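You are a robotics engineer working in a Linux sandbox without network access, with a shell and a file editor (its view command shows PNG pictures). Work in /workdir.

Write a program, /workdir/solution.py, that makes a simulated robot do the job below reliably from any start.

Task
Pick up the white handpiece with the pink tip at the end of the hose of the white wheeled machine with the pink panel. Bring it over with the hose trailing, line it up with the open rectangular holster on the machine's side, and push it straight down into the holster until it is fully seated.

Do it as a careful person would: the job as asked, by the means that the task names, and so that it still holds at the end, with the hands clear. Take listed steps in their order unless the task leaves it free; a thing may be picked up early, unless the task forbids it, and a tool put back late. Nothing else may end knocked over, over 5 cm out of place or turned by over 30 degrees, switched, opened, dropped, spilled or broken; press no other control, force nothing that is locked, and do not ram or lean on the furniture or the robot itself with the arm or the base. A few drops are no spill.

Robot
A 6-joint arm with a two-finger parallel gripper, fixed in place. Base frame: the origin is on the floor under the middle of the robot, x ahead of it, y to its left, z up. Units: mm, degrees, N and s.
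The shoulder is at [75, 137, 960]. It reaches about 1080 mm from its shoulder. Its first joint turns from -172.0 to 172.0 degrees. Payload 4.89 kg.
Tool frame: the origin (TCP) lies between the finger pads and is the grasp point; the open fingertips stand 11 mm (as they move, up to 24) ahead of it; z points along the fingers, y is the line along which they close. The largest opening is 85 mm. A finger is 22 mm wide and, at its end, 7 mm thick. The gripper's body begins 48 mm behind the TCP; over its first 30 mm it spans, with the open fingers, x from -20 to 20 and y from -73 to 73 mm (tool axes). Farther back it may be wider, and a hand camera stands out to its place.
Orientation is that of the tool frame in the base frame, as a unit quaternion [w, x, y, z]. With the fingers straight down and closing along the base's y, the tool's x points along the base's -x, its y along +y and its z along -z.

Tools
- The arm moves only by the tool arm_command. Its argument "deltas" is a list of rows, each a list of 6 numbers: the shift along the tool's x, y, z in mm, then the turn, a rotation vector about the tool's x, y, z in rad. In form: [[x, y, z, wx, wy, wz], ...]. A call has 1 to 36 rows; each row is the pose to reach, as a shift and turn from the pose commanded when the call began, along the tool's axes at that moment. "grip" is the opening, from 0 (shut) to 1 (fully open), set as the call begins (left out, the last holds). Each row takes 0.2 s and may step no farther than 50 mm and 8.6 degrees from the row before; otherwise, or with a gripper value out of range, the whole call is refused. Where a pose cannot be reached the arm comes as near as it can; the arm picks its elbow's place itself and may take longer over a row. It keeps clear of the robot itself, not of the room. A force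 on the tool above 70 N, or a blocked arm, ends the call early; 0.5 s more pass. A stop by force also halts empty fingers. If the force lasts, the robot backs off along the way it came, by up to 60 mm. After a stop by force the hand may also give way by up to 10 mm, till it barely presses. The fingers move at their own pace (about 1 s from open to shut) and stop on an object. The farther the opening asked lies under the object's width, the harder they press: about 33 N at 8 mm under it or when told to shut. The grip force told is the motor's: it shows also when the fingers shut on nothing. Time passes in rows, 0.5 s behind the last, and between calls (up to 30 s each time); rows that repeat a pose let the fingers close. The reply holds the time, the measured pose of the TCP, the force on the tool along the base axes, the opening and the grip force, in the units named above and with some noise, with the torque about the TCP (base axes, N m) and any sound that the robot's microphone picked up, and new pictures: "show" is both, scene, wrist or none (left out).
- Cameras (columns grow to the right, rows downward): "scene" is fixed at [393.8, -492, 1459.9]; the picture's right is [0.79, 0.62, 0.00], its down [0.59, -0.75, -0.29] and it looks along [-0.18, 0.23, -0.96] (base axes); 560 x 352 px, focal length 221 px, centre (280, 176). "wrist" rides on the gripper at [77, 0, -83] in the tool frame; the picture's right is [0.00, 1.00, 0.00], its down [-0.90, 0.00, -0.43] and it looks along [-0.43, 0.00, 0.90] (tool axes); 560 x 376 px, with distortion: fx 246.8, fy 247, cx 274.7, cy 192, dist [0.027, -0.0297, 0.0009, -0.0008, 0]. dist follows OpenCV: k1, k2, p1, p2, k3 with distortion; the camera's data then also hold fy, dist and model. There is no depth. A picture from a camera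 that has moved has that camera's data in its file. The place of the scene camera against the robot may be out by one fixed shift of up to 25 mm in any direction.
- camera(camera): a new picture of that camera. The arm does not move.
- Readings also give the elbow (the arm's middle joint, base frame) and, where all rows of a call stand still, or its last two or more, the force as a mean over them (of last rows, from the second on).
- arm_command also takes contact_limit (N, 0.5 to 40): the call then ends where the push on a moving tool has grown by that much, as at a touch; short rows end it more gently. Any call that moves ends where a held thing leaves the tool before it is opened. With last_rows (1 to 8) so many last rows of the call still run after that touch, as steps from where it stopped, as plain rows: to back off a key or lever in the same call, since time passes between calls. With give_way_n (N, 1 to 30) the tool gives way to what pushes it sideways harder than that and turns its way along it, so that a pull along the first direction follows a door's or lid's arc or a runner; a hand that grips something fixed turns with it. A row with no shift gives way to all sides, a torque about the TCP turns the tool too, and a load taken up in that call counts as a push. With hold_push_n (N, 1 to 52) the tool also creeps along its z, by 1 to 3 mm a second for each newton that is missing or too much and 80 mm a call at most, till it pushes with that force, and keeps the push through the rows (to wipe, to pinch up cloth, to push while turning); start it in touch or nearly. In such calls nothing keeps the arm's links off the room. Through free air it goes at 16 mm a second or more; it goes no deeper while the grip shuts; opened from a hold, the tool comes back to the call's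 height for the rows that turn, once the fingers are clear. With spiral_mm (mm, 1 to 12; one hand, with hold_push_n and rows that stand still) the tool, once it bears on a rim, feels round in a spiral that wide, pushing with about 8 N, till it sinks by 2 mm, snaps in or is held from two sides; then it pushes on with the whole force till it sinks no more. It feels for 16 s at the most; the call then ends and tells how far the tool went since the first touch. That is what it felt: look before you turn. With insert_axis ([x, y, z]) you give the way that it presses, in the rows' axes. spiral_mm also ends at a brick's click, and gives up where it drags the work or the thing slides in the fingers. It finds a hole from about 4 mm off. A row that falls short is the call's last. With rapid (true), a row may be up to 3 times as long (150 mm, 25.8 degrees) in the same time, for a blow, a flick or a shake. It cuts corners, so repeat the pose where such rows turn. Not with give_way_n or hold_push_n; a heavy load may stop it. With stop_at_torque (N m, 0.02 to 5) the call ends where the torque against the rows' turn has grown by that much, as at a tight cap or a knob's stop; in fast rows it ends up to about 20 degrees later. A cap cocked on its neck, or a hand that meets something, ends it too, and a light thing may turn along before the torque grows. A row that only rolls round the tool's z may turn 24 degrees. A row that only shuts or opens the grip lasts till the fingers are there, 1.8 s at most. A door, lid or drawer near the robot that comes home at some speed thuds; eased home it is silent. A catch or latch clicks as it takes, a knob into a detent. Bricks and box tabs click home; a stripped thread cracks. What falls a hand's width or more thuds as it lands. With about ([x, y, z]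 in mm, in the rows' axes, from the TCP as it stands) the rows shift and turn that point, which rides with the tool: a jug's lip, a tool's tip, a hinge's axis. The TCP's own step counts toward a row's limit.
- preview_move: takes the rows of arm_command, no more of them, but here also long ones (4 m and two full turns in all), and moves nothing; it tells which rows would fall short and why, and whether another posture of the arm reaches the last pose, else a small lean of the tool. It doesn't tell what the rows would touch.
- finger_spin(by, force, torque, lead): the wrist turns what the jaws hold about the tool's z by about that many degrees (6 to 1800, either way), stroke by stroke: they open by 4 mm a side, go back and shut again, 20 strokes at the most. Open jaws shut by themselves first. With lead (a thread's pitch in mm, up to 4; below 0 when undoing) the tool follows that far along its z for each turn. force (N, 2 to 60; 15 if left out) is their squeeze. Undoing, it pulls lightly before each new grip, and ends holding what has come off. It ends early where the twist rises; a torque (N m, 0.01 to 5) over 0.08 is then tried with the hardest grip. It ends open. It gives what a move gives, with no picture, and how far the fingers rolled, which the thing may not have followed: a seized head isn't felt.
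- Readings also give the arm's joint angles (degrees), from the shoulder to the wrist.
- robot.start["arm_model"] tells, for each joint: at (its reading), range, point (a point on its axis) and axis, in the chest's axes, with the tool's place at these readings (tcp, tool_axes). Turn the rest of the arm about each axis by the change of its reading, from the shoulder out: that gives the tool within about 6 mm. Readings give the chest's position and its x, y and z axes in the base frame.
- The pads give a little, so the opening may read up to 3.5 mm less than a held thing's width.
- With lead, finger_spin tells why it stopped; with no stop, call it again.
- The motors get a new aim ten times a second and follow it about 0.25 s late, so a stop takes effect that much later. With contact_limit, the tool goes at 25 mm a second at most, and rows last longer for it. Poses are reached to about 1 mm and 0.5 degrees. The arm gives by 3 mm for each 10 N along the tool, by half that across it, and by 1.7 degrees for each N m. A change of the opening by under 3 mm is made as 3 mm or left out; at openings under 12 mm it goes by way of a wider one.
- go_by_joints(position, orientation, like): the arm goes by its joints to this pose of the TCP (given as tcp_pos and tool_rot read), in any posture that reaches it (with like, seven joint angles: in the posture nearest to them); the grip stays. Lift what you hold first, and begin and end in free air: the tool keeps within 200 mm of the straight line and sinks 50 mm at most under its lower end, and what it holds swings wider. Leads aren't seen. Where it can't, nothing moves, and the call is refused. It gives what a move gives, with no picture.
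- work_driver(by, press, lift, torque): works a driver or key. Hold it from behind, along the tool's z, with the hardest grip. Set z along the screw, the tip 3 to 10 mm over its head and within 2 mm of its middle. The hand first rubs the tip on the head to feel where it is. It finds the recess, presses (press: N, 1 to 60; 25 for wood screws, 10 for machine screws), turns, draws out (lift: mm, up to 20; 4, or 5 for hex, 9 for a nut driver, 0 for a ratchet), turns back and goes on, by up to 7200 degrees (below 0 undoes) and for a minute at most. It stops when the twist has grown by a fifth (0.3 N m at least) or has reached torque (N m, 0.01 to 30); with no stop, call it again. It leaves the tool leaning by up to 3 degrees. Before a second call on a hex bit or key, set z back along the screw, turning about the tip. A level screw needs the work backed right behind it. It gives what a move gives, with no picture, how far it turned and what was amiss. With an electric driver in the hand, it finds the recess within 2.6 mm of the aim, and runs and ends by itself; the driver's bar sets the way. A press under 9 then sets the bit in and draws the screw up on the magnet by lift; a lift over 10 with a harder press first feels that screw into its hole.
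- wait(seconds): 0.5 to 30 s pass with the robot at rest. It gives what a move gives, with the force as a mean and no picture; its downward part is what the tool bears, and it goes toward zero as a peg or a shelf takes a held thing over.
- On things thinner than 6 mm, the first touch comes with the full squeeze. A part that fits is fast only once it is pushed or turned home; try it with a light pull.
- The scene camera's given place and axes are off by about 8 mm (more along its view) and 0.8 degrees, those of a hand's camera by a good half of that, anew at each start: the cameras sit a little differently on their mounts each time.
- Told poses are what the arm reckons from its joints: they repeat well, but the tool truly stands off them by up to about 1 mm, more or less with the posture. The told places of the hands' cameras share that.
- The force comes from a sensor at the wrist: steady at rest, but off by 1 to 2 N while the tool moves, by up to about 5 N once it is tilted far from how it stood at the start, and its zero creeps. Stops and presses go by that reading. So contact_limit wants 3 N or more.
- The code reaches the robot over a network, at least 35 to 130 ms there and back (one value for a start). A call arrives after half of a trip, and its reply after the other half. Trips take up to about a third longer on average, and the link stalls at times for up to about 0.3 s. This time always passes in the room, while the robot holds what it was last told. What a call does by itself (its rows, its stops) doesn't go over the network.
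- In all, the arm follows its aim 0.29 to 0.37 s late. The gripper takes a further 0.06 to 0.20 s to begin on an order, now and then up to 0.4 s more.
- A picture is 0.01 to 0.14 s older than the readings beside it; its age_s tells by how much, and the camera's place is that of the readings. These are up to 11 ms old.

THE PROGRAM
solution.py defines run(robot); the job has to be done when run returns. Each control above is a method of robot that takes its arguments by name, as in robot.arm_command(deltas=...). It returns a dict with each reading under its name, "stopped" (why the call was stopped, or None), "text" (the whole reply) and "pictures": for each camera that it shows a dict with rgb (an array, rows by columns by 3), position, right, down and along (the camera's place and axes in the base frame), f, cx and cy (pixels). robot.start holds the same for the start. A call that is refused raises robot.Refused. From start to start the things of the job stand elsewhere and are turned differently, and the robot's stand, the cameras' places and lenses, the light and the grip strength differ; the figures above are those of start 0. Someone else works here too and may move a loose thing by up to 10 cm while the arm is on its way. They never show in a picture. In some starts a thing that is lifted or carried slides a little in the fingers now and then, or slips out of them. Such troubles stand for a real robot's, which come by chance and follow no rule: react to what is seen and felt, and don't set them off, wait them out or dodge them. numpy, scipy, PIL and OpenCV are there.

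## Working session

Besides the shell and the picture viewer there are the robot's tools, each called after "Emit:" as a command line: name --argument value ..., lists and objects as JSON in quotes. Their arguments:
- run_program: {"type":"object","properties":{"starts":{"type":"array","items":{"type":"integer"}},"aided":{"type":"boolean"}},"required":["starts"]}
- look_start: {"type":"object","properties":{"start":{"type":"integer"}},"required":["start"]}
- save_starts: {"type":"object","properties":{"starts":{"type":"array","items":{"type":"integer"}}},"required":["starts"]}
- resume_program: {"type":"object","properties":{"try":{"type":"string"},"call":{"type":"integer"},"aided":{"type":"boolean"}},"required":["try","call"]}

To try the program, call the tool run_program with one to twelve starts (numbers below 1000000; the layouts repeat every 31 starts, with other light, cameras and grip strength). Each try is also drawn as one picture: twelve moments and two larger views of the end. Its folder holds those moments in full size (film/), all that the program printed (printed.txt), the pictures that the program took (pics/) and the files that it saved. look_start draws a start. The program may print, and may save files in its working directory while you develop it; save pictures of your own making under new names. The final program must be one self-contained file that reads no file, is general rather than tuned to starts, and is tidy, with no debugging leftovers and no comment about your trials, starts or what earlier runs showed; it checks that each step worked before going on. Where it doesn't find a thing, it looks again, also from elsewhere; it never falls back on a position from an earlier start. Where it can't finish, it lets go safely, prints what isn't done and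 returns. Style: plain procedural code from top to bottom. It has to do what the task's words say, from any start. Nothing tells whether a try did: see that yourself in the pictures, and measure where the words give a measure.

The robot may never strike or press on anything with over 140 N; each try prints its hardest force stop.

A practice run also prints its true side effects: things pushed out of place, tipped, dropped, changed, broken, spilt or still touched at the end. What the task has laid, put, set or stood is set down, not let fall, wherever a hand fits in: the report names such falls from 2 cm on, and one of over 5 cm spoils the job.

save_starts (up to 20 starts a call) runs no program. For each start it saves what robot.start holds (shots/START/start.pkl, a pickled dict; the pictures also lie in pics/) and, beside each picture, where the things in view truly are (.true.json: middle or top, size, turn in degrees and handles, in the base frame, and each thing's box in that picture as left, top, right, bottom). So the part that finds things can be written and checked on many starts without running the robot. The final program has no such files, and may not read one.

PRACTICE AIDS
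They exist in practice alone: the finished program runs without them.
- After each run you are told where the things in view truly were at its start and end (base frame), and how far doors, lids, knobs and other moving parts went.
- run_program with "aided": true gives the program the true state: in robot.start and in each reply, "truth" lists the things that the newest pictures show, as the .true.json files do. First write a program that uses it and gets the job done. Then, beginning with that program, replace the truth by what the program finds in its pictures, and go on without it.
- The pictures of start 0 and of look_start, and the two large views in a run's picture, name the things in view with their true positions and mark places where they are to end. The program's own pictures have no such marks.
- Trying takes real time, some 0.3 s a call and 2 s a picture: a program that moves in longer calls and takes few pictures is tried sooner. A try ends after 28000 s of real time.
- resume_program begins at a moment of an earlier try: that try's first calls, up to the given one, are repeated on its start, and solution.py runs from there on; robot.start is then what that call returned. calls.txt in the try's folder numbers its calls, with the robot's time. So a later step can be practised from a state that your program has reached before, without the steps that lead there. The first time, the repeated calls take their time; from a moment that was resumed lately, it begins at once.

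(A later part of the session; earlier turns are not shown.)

View /workdir/dev/m_scene0.png

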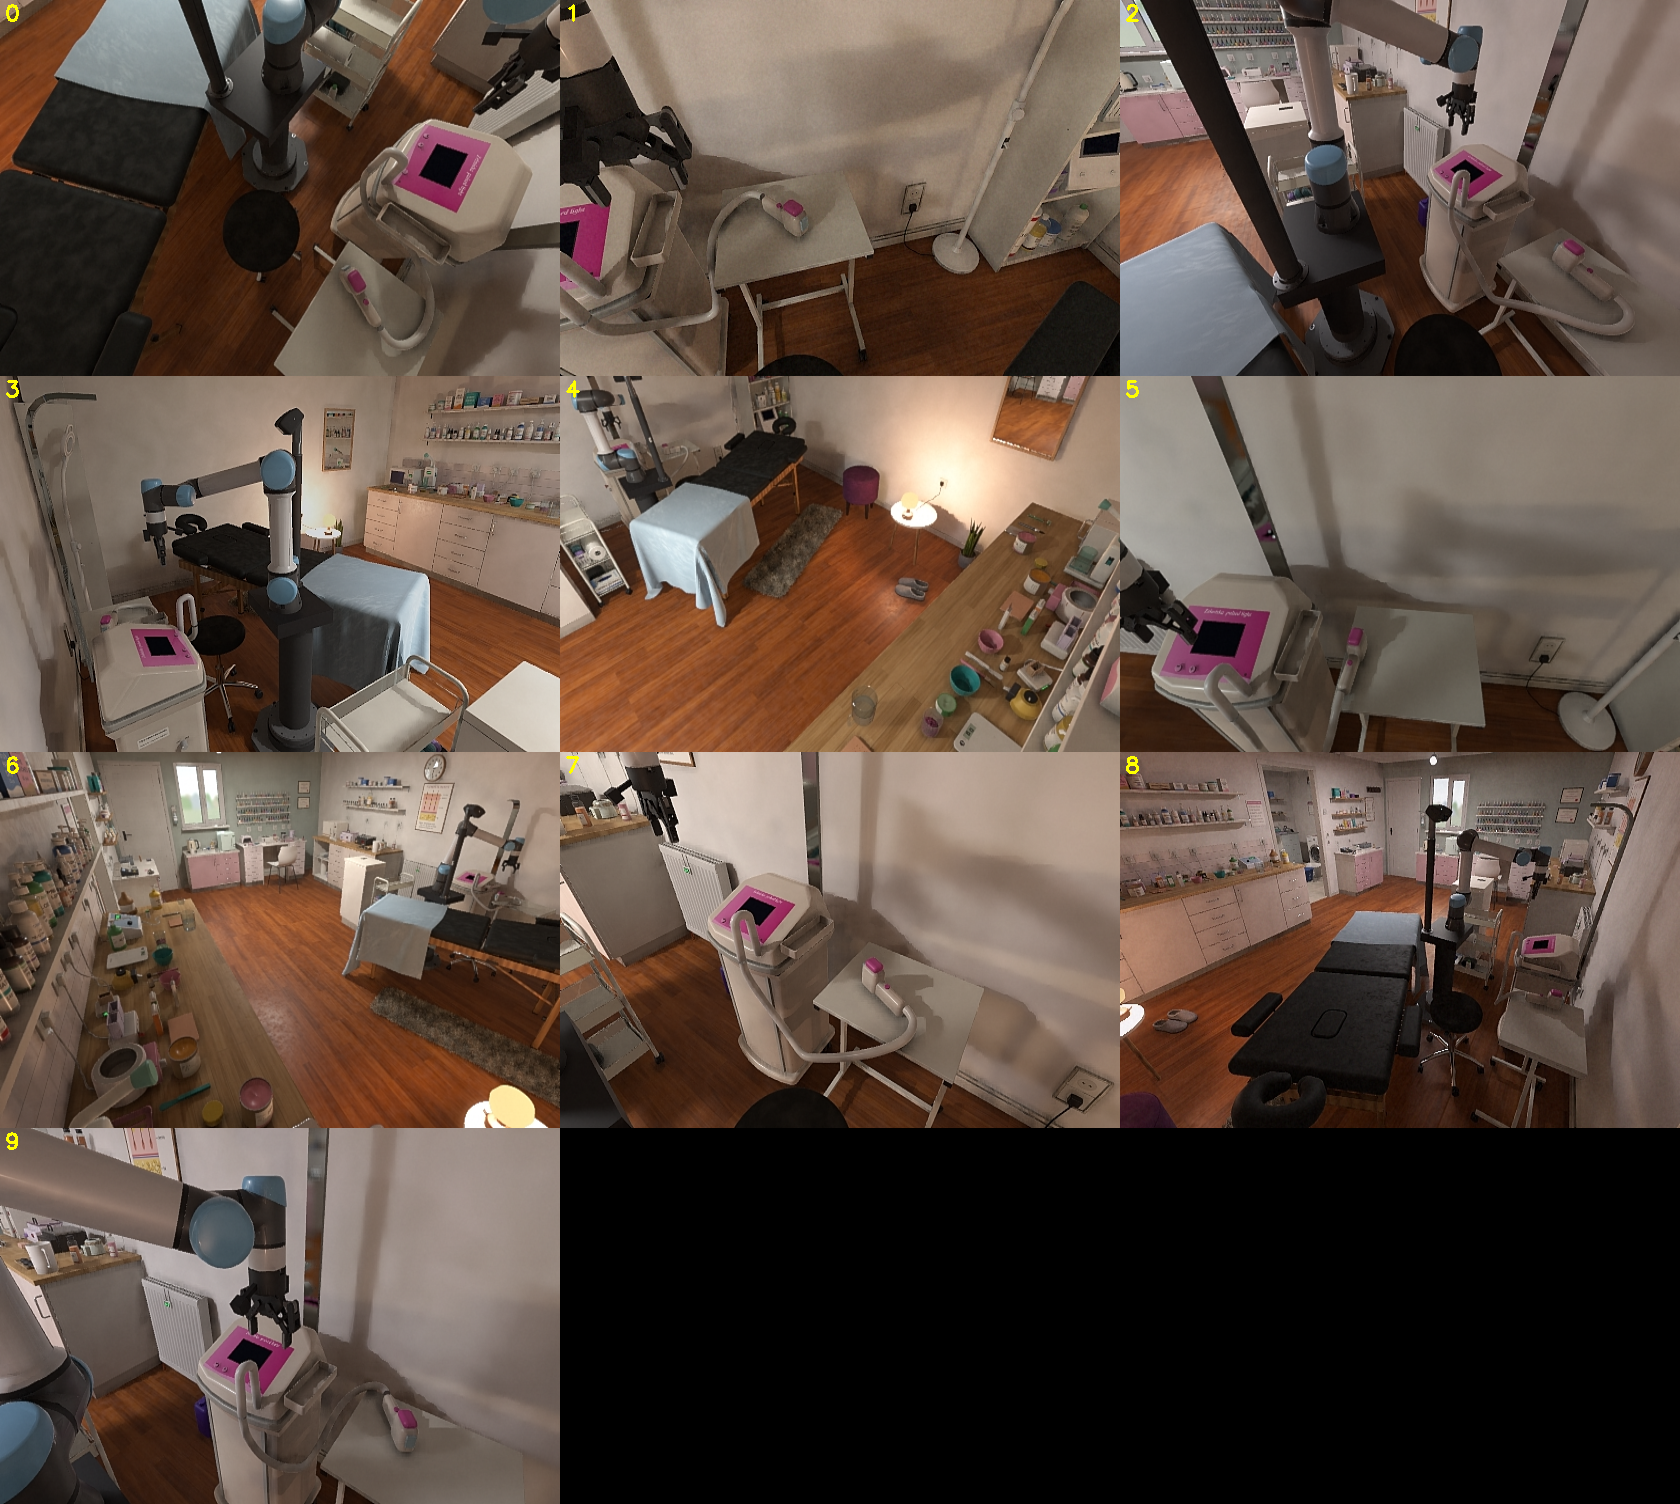

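View /workdir/dev/m_wrist0.png

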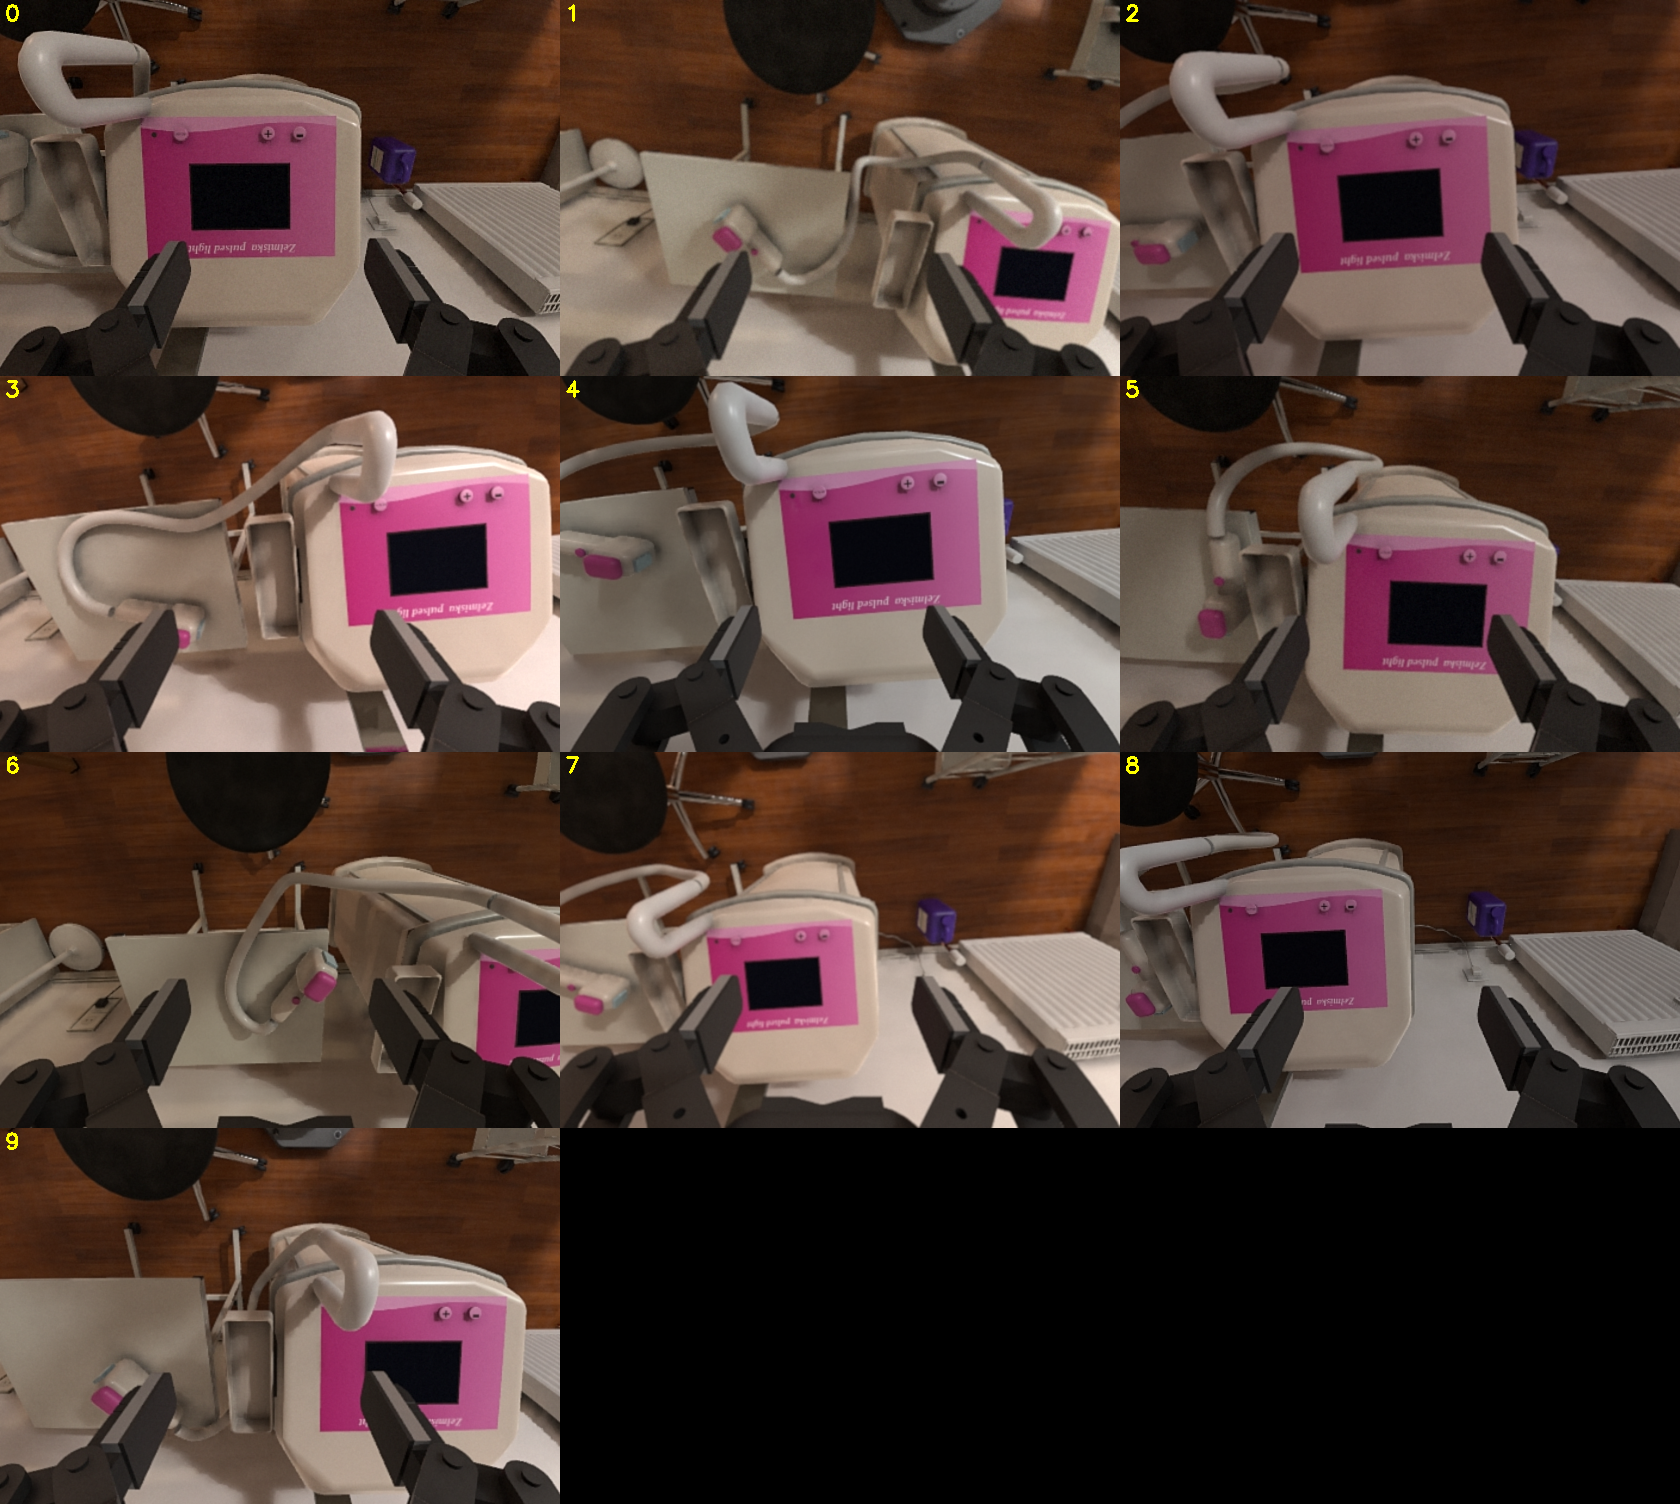

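View /workdir/dev/m_wrist1.png

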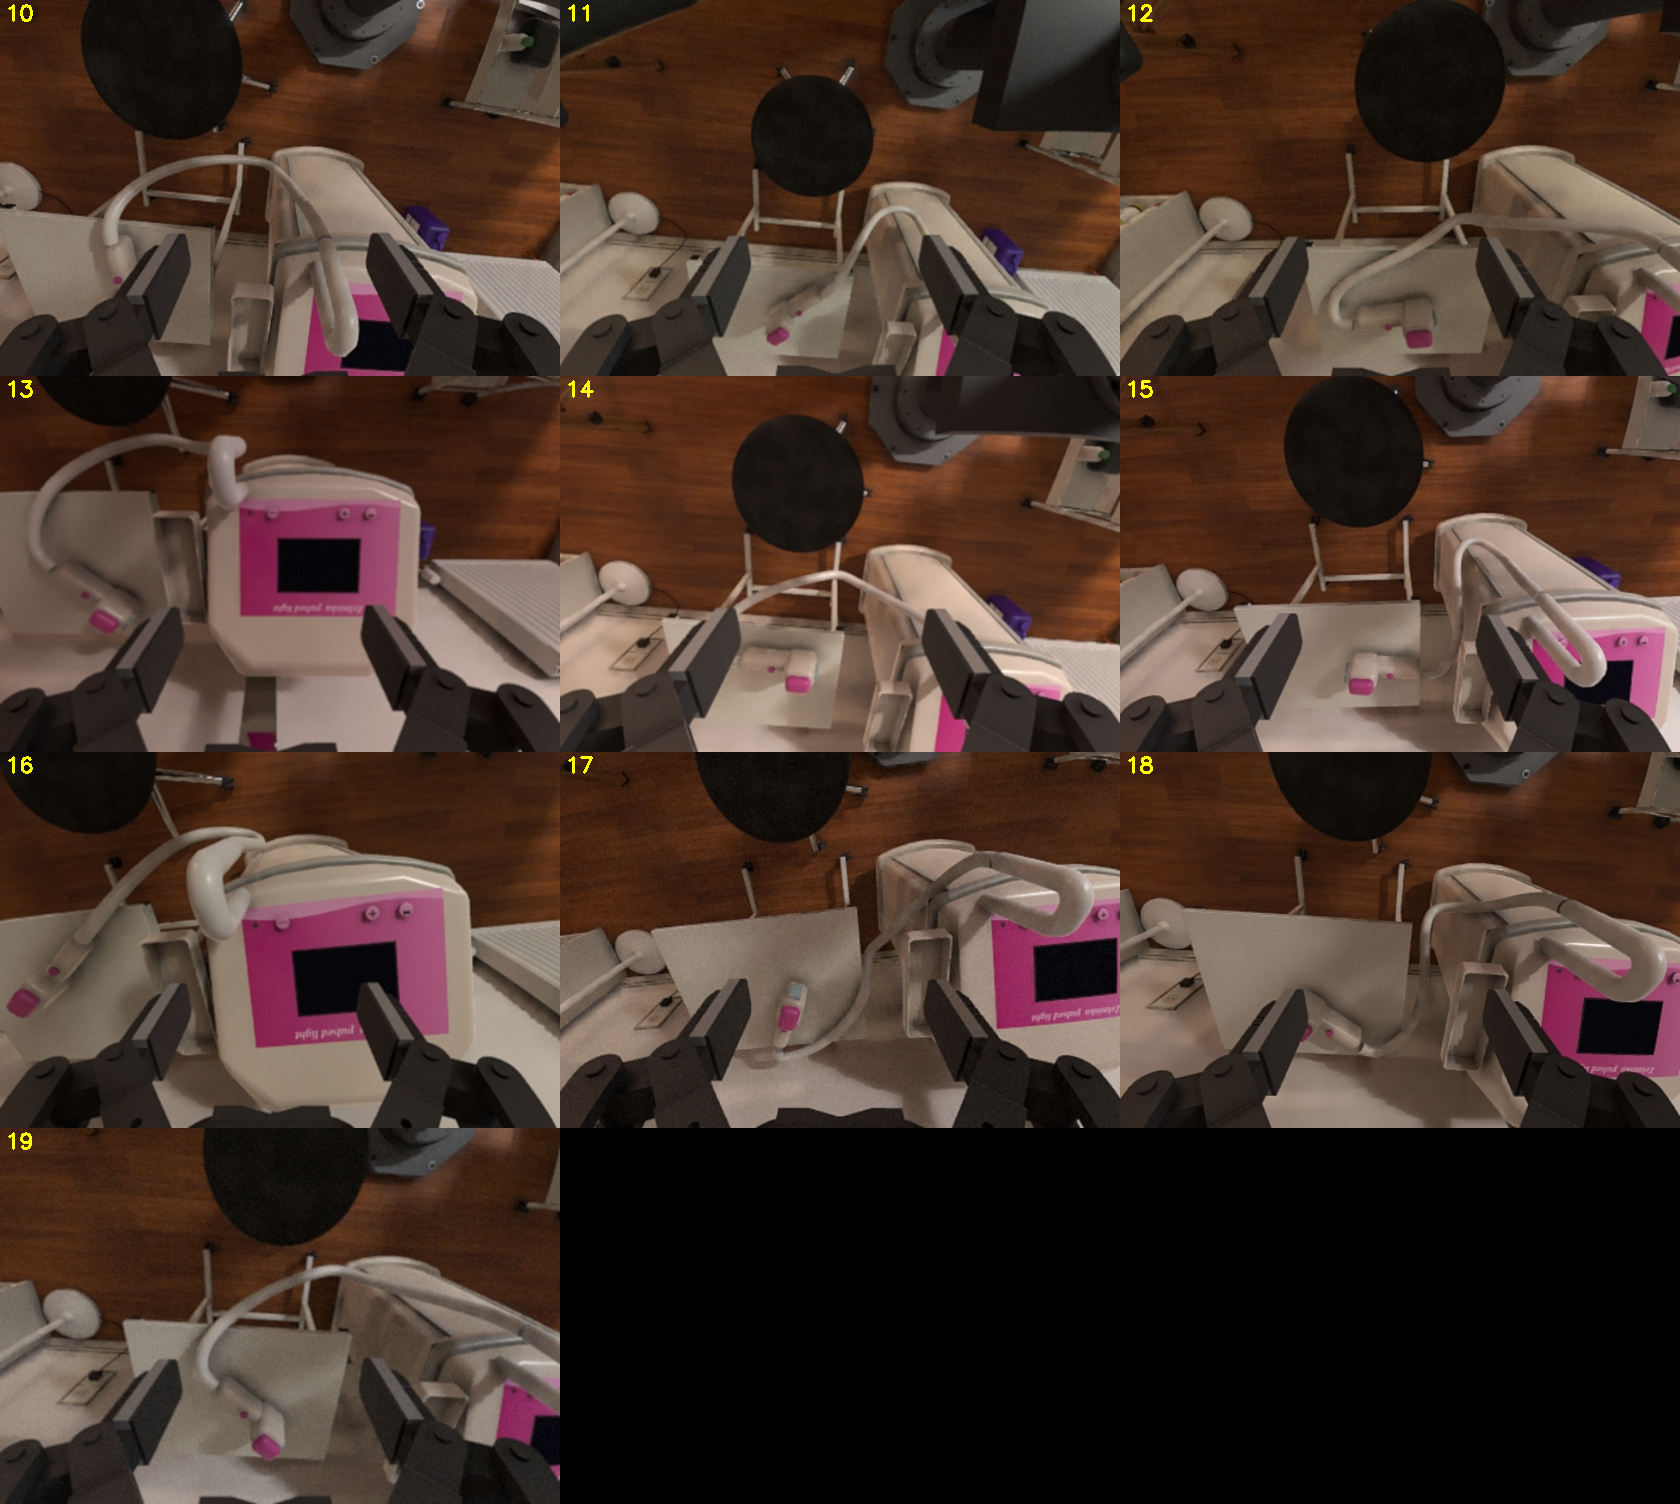

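```bash
cd /workdir; cat shots/5/pics/000_wrist.true.json; echo; cat shots/6/pics/000_scene.true.json; echo; cat shots/19/pics/000_scene.true.json; echo;  cat shots/19/pics/000_wrist.true.json; echo; python3 - <<'E'
import pickle,json,cv2,numpy as np
ims=[]
for s,c in [(0,'scene'),(1,'scene'),(2,'scene'),(5,'scene'),(7,'scene'),(9,'scene')]:
    d=pickle.load(open(f'shots/{s}/start.pkl','rb'))
    t=[t for t in json.load(open(f'shots/{s}/pics/000_{c}.true.json'))['things'] if t['name']=='light pulse handpiece'][0]
    l,tp,r,b=t['box']; cx=(l+r)//2-20; cy=(tp+b)//2
    im=d['pictures'][c]['rgb'][:,:,::-1]
    im=cv2.getRectSubPix(im.copy(),(140,120),(cx,cy))
    ims.append(cv2.resize(im,None,fx=4,fy=4,interpolation=cv2.INTER_CUBIC))
cv2.imwrite('dev/z.png',np.vstack([np.hstack(ims[:3]),np.hstack(ims[3:])]))
E
```

```text
{"time_s": 0.0, "things": [{"name": "light pulse handpiece", "centre": [678.0, -337.0, 712.0], "size": [50.0, 180.0, 100.0], "yaw": -99.0, "tilt": 0, "foot_top_z": [662.0, 762.0], "box": [78, 156, 131, 264]}, {"name": "handpiece holster", "top": [672.0, -201.0, 779.0], "size": [58.0, 192.0], "yaw": -93.0}, {"name": "light pulse machine ready button", "centre": [579.0, -48.0, 789.0], "handles": [[578.0, -48.0, 792.0]], "moves": "slides", "axis": [0.35, -0.02, -0.94], "now": -0.0, "shut_open": [0.0, 4.0], "box": [259, 169, 272, 183]}, {"name": "light pulse machine plus button", "centre": [584.0, 62.0, 789.0], "handles": [[583.0, 62.0, 792.0]], "moves": "slides", "axis": [0.35, -0.02, -0.94], "now": -0.0, "shut_open": [0.0, 4.0], "box": [342, 173, 355, 186]}, {"name": "light pulse machine minus button", "centre": [586.0, 102.0, 789.0], "handles": [[585.0, 102.0, 792.0]], "moves": "slides", "axis": [0.35, -0.02, -0.94], "now": -0.0, "shut_open": [0.0, 4.0],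 "box": [372, 174, 387, 187]}, {"name": "handpiece trigger button", "centre": [661.0, -334.0, 717.0], "handles": [[661.0, -334.0, 720.0]], "moves": "slides", "axis": [0.0, 0.0, -1.0], "now": -0.0, "shut_open": [0.0, 4.0], "box": [93, 200, 105, 210]}]}
{"time_s": 0.0, "things": [{"name": "light pulse handpiece", "centre": [735.0, -294.0, 712.0], "size": [50.0, 180.0, 100.0], "yaw": 57.0, "tilt": 0, "foot_top_z": [662.0, 762.0], "box": [495, 131, 514, 141]}, {"name": "charging dock", "centre": [-2986.0, -586.0, 894.0], "size": [100.0, 100.0, 69.0], "yaw": 9.0, "tilt": 0, "foot_top_z": [860.0, 929.0], "box": [95, 224, 120, 249]}, {"name": "handpiece hose", "centre": [637.0, -287.0, 666.0], "corners": [[763.0, -436.0, 674.0], [847.0, -385.0, 691.0], [541.0, -48.0, 772.0], [540.0, -51.0, 745.0]], "top_z": 772.0, "box": [471, 126, 523, 150]}, {"name": "handpiece trigger button", "centre": [749.0, -303.0, 717.0], "handles": [[749.0, -303.0, 720.0]], "moves": "slides", "axis": [0.0, 0.0, -1.0], "now": -0.0, "shut_open": [0.0, 4.0]}]}
{"time_s": 0.0, "things": [{"name": "light pulse handpiece", "centre": [697.0, -520.0, 712.0], "size": [50.0, 180.0, 100.0], "yaw": -48.0, "tilt": 0, "foot_top_z": [662.0, 762.0], "box": [406, 220, 430, 238]}, {"name": "handpiece holster", "top": [657.0, -235.0, 779.0], "size": [58.0, 192.0], "yaw": -94.0}, {"name": "charging dock", "centre": [-3020.0, -261.0, 894.0], "size": [100.0, 100.0, 69.0], "yaw": 105.0, "tilt": 0, "foot_top_z": [860.0, 929.0], "box": [57, 105, 71, 114]}, {"name": "handpiece hose", "centre": [488.0, -367.0, 627.0], "corners": [[555.0, -602.0, 687.0], [625.0, -585.0, 704.0], [473.0, -122.0, 772.0], [473.0, -122.0, 772.0]], "top_z": 772.0, "box": [373, 181, 408, 237]}, {"name": "handpiece trigger button", "centre": [685.0, -531.0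, 717.0], "handles": [[685.0, -531.0, 720.0]], "moves": "slides", "axis": [0.0, 0.0, -1.0], "now": -0.0, "shut_open": [0.0, 4.0]}]}
{"time_s": 0.0, "things": [{"name": "light pulse handpiece", "centre": [697.0, -520.0, 712.0], "size": [50.0, 180.0, 100.0], "yaw": -48.0, "tilt": 0, "foot_top_z": [662.0, 762.0], "box": [215, 248, 285, 332]}, {"name": "handpiece holster", "top": [657.0, -235.0, 779.0], "size": [58.0, 192.0], "yaw": -94.0}, {"name": "charging dock", "centre": [-3020.0, -261.0, 894.0], "size": [100.0, 100.0, 69.0], "yaw": 105.0, "tilt": 0, "foot_top_z": [860.0, 929.0]}, {"name": "handpiece hose", "centre": [488.0, -367.0, 627.0], "corners": [[555.0, -602.0, 687.0], [625.0, -585.0, 704.0], [473.0, -122.0, 772.0], [473.0, -122.0, 772.0]], "top_z": 772.0, "box": [195, 137, 531, 264]}, {"name": "handpiece trigger button", "centre": [685.0, -531.0, 717.0], "handles": [[685.0, -531.0, 720.0]], "moves": "slides", "axis": [0.0, 0.0, -1.0], "now": -0.0, "shut_open": [0.0, 4.0], "box": [240, 284, 248, 291]}]}
```

View /workdir/dev/z.png

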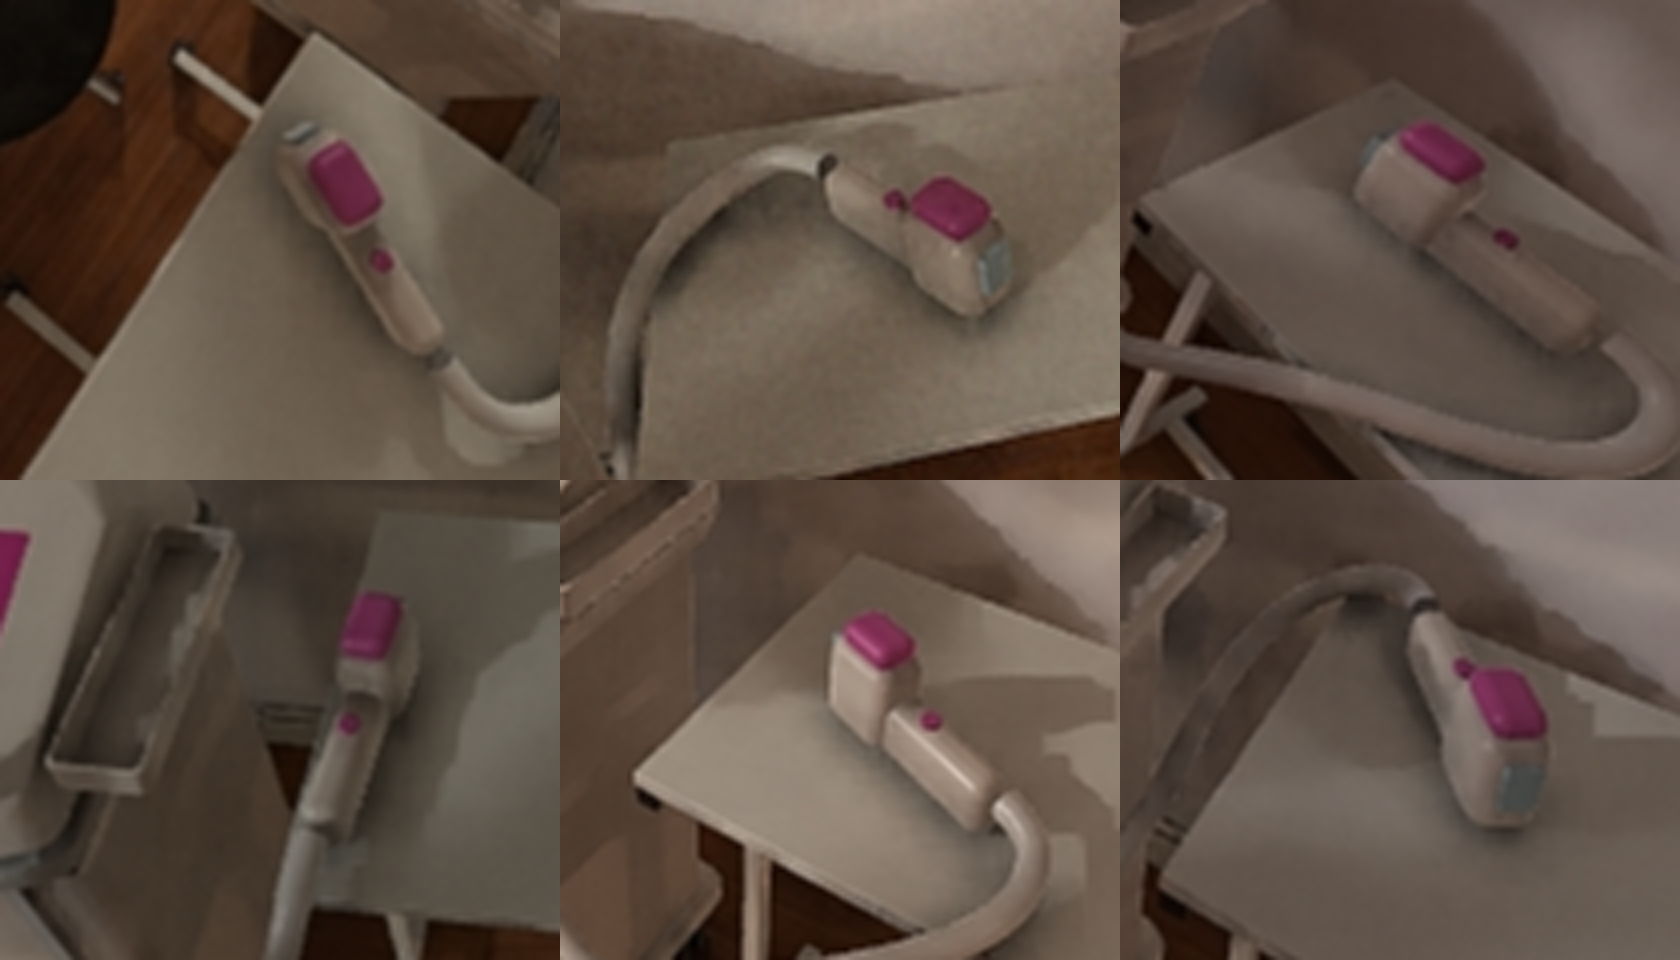

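```bash
cd /workdir; cat > dev/base.py <<'E'
import numpy as np, pickle
from scipy.spatial.transform import Rotation as Rot
R0=np.array([[-1.,0,0],[0,1,0],[0,0,-1]])
def rz(d): return Rot.from_euler('z',d,degrees=True).as_matrix()
def pose(r):
    w,x,y,z=r['tool_rot']; return np.array(r['tcp_pos'],float), Rot.from_quat([x,y,z,w]).as_matrix()
def down(yaw,pitch=0,roll=0): return rz(yaw)@Rot.from_euler('yx',[pitch,roll],degrees=True).as_matrix()@R0
S={}
LOG=[]
def call(robot,**k):
    r=robot.arm_command(**k); S['r']=r; LOG.append(r)
    return r
def go(robot,p,R,step=40,rstep=8,hold=1,**k):
    p0,Rc=pose(S['r'])
    d=Rc.T@(np.array(p,float)-p0); w=Rot.from_matrix(Rc.T@R).as_rotvec()
    n=int(max(1,np.ceil(np.linalg.norm(d)/step),np.ceil(np.degrees(np.linalg.norm(w))/rstep)))
    n=min(n,36-hold)
    rows=[list(d*i/n)+list(w*i/n) for i in range(1,n+1)]
    rows+=[rows[-1]]*hold
    return call(robot,deltas=[[float(v) for v in r] for r in rows],**k)
def thing(r,name):
    t=r.get('truth')
    if isinstance(t,dict): t=t.get('things',t)
    for x in t or []:
        if x['name']==name: return x
def brief(r,tag=''):
    print(tag,r['clock'],r['tcp_pos'],r['tool_rot'],'F',r['wrist_force'],'T',r['wrist_torque'],'w',r['gripper_width'],r['gripper_force'],r['joint angles'],r['stopped'])
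def save(): pickle.dump(LOG,open('log.pkl','wb'))
E
cat dev/base.py > solution.py; cat >> solution.py <<'E'
def run(robot):
    r=S['r']=robot.start
    print(r['truth'])
    hp=thing(r,'light pulse handpiece'); ho=thing(r,'handpiece holster')
    c=np.array(hp['centre']); t=np.array(ho['top'])
    def view(target,yaw,dist,pitch,roll=0):
        R=down(yaw,pitch,roll)
        al=R@np.array([-0.43,0,0.90]); al=R@np.array([-0.22,0,0.975])
        cam=target-al*dist
        p=cam-R@np.array([77,0,-83.])
        print('preview',robot.preview_move(deltas=[[0,0,0,0,0,0]])['text'][:100]) if 0 else None
        r=go(robot,p,R,show='wrist'); brief(r); return r
    go(robot,[600,-300,1080],down(0))
    view(t,0,300,0)
    view(t,0,200,10)
    view(t,30,230,0)
    view(t,90,230,0)
    view(t,90,260,-30)
    view(t,45,260,-30)
    go(robot,[650,-350,1000],down(0))
    view(c,0,300,0)
    view(c,0,220,0)
    view(c,0,250,-35)
    view(c,-45,220,0)
    view(c,-90,220,0)
    view(c,70,220,0)
    print(r['text']); print(S['r'].keys()); print(S['r']['truth'])
    save()
E
```

```text
(no output)
```

Emit:
run_program --starts '[7]' --aided true

```text
start 7: the program ran to its end; ended at 32 s after 14 calls; force stops 0; side effects: none; picture: runs/003_start7/film.png
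truly, at the start (base frame, mm): light pulse handpiece middle [784.0, -362.0, 712.0], turned -18.0 degrees; handpiece holster top [739.0, -99.0, 779.0], turned -85.0 degrees; light pulse machine minus button middle [614.0, 191.0, 789.0], slid to -0.0 (shut 0.0, open 4.0); light pulse machine plus button middle [618.0, 151.0, 789.0], slid to -0.0 (shut 0.0, open 4.0); light pulse machine ready button middle [627.0, 41.0, 789.0], slid to -0.0 (shut 0.0, open 4.0)
truly, at the end (base frame, mm): light pulse handpiece middle [784.0, -362.0, 712.0], turned -18.0 degrees; handpiece holster top [739.0, -99.0, 779.0], turned -85.0 degrees; handpiece trigger button middle [779.0, -378.0, 717.0], slid to -0.0 (shut 0.0, open 4.0); handpiece hose middle [593.0, -269.0, 633.0]; rolling side table middle [813.0, -405.0, 363.0], turned -85.0 degrees
truly, parts that move: light pulse machine minus button slides from 0 (shut) to 4 (open) mm: -0 at the start, -0 to -0 on the way, -0 at the end; light pulse machine plus button slides from 0 (shut) to 4 (open) mm: -0 at the start, -0 to -0 on the way, -0 at the end; light pulse machine ready button slides from 0 (shut) to 4 (open) mm: -0 at the start, -0 to -0 on the way, -0 at the end; handpiece trigger button slides from 0 (shut) to 4 (open) mm: -0 at the start, -0 to -0 on the way, -0 at the end
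6.9] None
 15.4 [690.7, -146.4, 936.9] [0.238, -0.372, 0.892, 0.1] F [0.2, -1.1, 0.5] T [0.12, 0.04, 0.04] w 85.2 0.0 [-36.1, 21.1, 0.0, 102.8, 128.7, 60.5, -80.1] None
 19.6 [795.2, -361.6, 921.3] [0.0, 0.0, 1.0, 0.001] F [0.8, 0.4, 0.1] T [-0.06, 0.1, 0.01] w 85.2 0.1 [-35.6, 49.6, 0.0, 51.0, 100.5, 89.9, -35.6] None
 20.9 [813.0, -362.0, 843.5] [0.0, 0.0, 1.0, 0.002] F [0.5, -0.3, 0.5] T [0.03, 0.08, 0.01] w 85.2 0.0 [-35.0, 55.5, 0.0, 51.6, 107.0, 89.8, -35.0] None
 22.8 [709.8, -362.1, 857.1] [0.3, 0.001, 0.954, -0.002] F [0.5, -1.1, 0.4] T [0.13, 0.12, 0.09] w 85.2 0.1 [-47.6, 36.8, 0.0, 100.4, 162.6, 65.2, -41.8] None
 25.4 [803.7, -381.7, 843.4] [0.001, 0.384, 0.924, 0.002] F [-0.4, 0.2, 0.2] T [-0.03, -0.06, 0.01] w 85.2 0.0 [-36.5, 55.5, 0.0, 51.7, 107.3, 89.8, 8.6] None
 27.4 [784.3, -390.8, 843.8] [0.0, 0.705, 0.71, -0.001] F [0.7, 0.1, 0.7] T [-0.02, 0.1, 0.0] w 85.2 0.0 [-37.7, 53.5, 0.0, 55.5, 108.9, 90.1, 52.0] None
 32.4 [794.0, -334.9, 843.0] [0.0, -0.572, 0.82, -0.001] F [0.5, -0.3, 0.4] T [0.03, 0.05, 0.0] w 85.2 0.1 [-34.1, 51.0, 0.0, 60.3, 111.4, 90.0, -103.9] None
clock: 0.0
tcp_pos: [522.8, 201.9, 1083.5]
tool_rot: [0.0, 0.004, 1.0, 0.001]
wrist_force: [0.0, 0.0, 0.0]
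wrist_torque: [0.0, 0.0, 0.0]
gripper_width: 85.2
gripper_force: 0.0
joint angles: [8.1, -0.1, 0.0, 98.9, 98.8, 89.9, 8.6]
elbow: [58.0, 7.0, 1385.0]
chest position: [-0.0, -0.1, 960.0]
chest axes: [[1.0, -0.0004, 0.0], [0.0004, 1.0, 0.0], [0.0, 0.0, 1.0]]
dict_keys(['stopped', 'text', 'clock', 'tcp_pos', 'tool_rot', 'wrist_force', 'wrist_torque', 'gripper_width', 'gripper_force', 'joint angles', 'elbow', "joints allow a turn about the tool's z of", 'chest position', 'chest axes', 'truth', 'pictures'])
[{'name': 'light pulse handpiece', 'centre': [784.0, -362.0, 712.0], 'size': [50.0, 180.0, 100.0], 'yaw': -18.0, 'tilt': 0, 'foot_top_z': [662.0, 762.0]}, {'name': 'handpiece holster', 'top': [739.0, -99.0, 779.0], 'size': [58.0, 192.0], 'yaw': -85.0}, {'name': 'handpiece trigger button', 'centre': [779.0, -378.0, 717.0], 'handles': [[779.0, -378.0, 720.0]], 'moves': 'slides', 'axis': [0.0, 0.0, -1.0], 'now': -0.0, 'shut_open': [0.0, 4.0]}, {'name': 'handpiece hose', 'centre': [593.0, -269.0, 633.0], 'corners': [[674.0, -488.0, 678.0], [746.0, -479.0, 703.0], [540.0, -16.0, 772.0], [540.0, -16.0, 772.0]], 'top_z': 772.0}, {'name': 'rolling side table', 'centre': [813.0, -405.0, 363.0], 'size': [430.0, 393.0, 597.0], 'yaw': -85.0, 'tilt': 0, 'foot_top_z': [65.0, 662.0]}]
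```

```bash
cd /workdir; ls runs/003_start7 runs/003_start7/pics; cat runs/003_start7/calls.txt | cut -c1-200; cat > dev/tile.py <<'E'
import sys,cv2,numpy as np
out=sys.argv[1]; cols=int(sys.argv[2]); sc=float(sys.argv[3])
ims=[]
for f in sys.argv[4:]:
    im=cv2.imread(f); im=cv2.resize(im,(int(560*sc),int(376*sc)),interpolation=cv2.INTER_CUBIC)
    cv2.putText(im,'/'.join(f.split('/')[-3::2]),(5,15),0,0.5,(0,255,255),1); ims.append(im)
while len(ims)%cols: ims.append(np.zeros_like(ims[0]))
cv2.imwrite(out,np.vstack([np.hstack(ims[i:i+cols]) for i in range(0,len(ims),cols)]))
E
P=$(ls runs/003_start7/pics/*wrist.png); python3 dev/tile.py dev/a.png 2 1.5 $(echo $P | cut -d' ' -f2-7); python3 dev/tile.py dev/b.png 2 1.5 $(echo $P | cut -d' ' -f8-13)
```

```text
runs/003_start7:
calls.txt
film
film.png
log.pkl
pics
printed.txt
solution.py

runs/003_start7/pics:
000_scene.json
000_scene.png
000_wrist.json
000_wrist.png
002_wrist.json
002_wrist.png
004_wrist.json
004_wrist.png
005_wrist.json
005_wrist.png
006_wrist.json
006_wrist.png
008_wrist.json
008_wrist.png
009_wrist.json
009_wrist.png
012_wrist.json
012_wrist.png
013_wrist.json
013_wrist.png
014_wrist.json
014_wrist.png
016_wrist.json
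016_wrist.png
017_wrist.json
017_wrist.png
018_wrist.json
018_wrist.png
1 3.5 s arm_command
2 5.8 s arm_command
3 7.4 s arm_command
4 9.1 s arm_command
5 11.6 s arm_command
6 13.3 s arm_command
7 15.4 s arm_command
8 17.7 s arm_command
9 19.6 s arm_command
10 20.9 s arm_command
11 22.8 s arm_command
12 25.4 s arm_command
13 27.4 s arm_command
14 32.4 s arm_command
```

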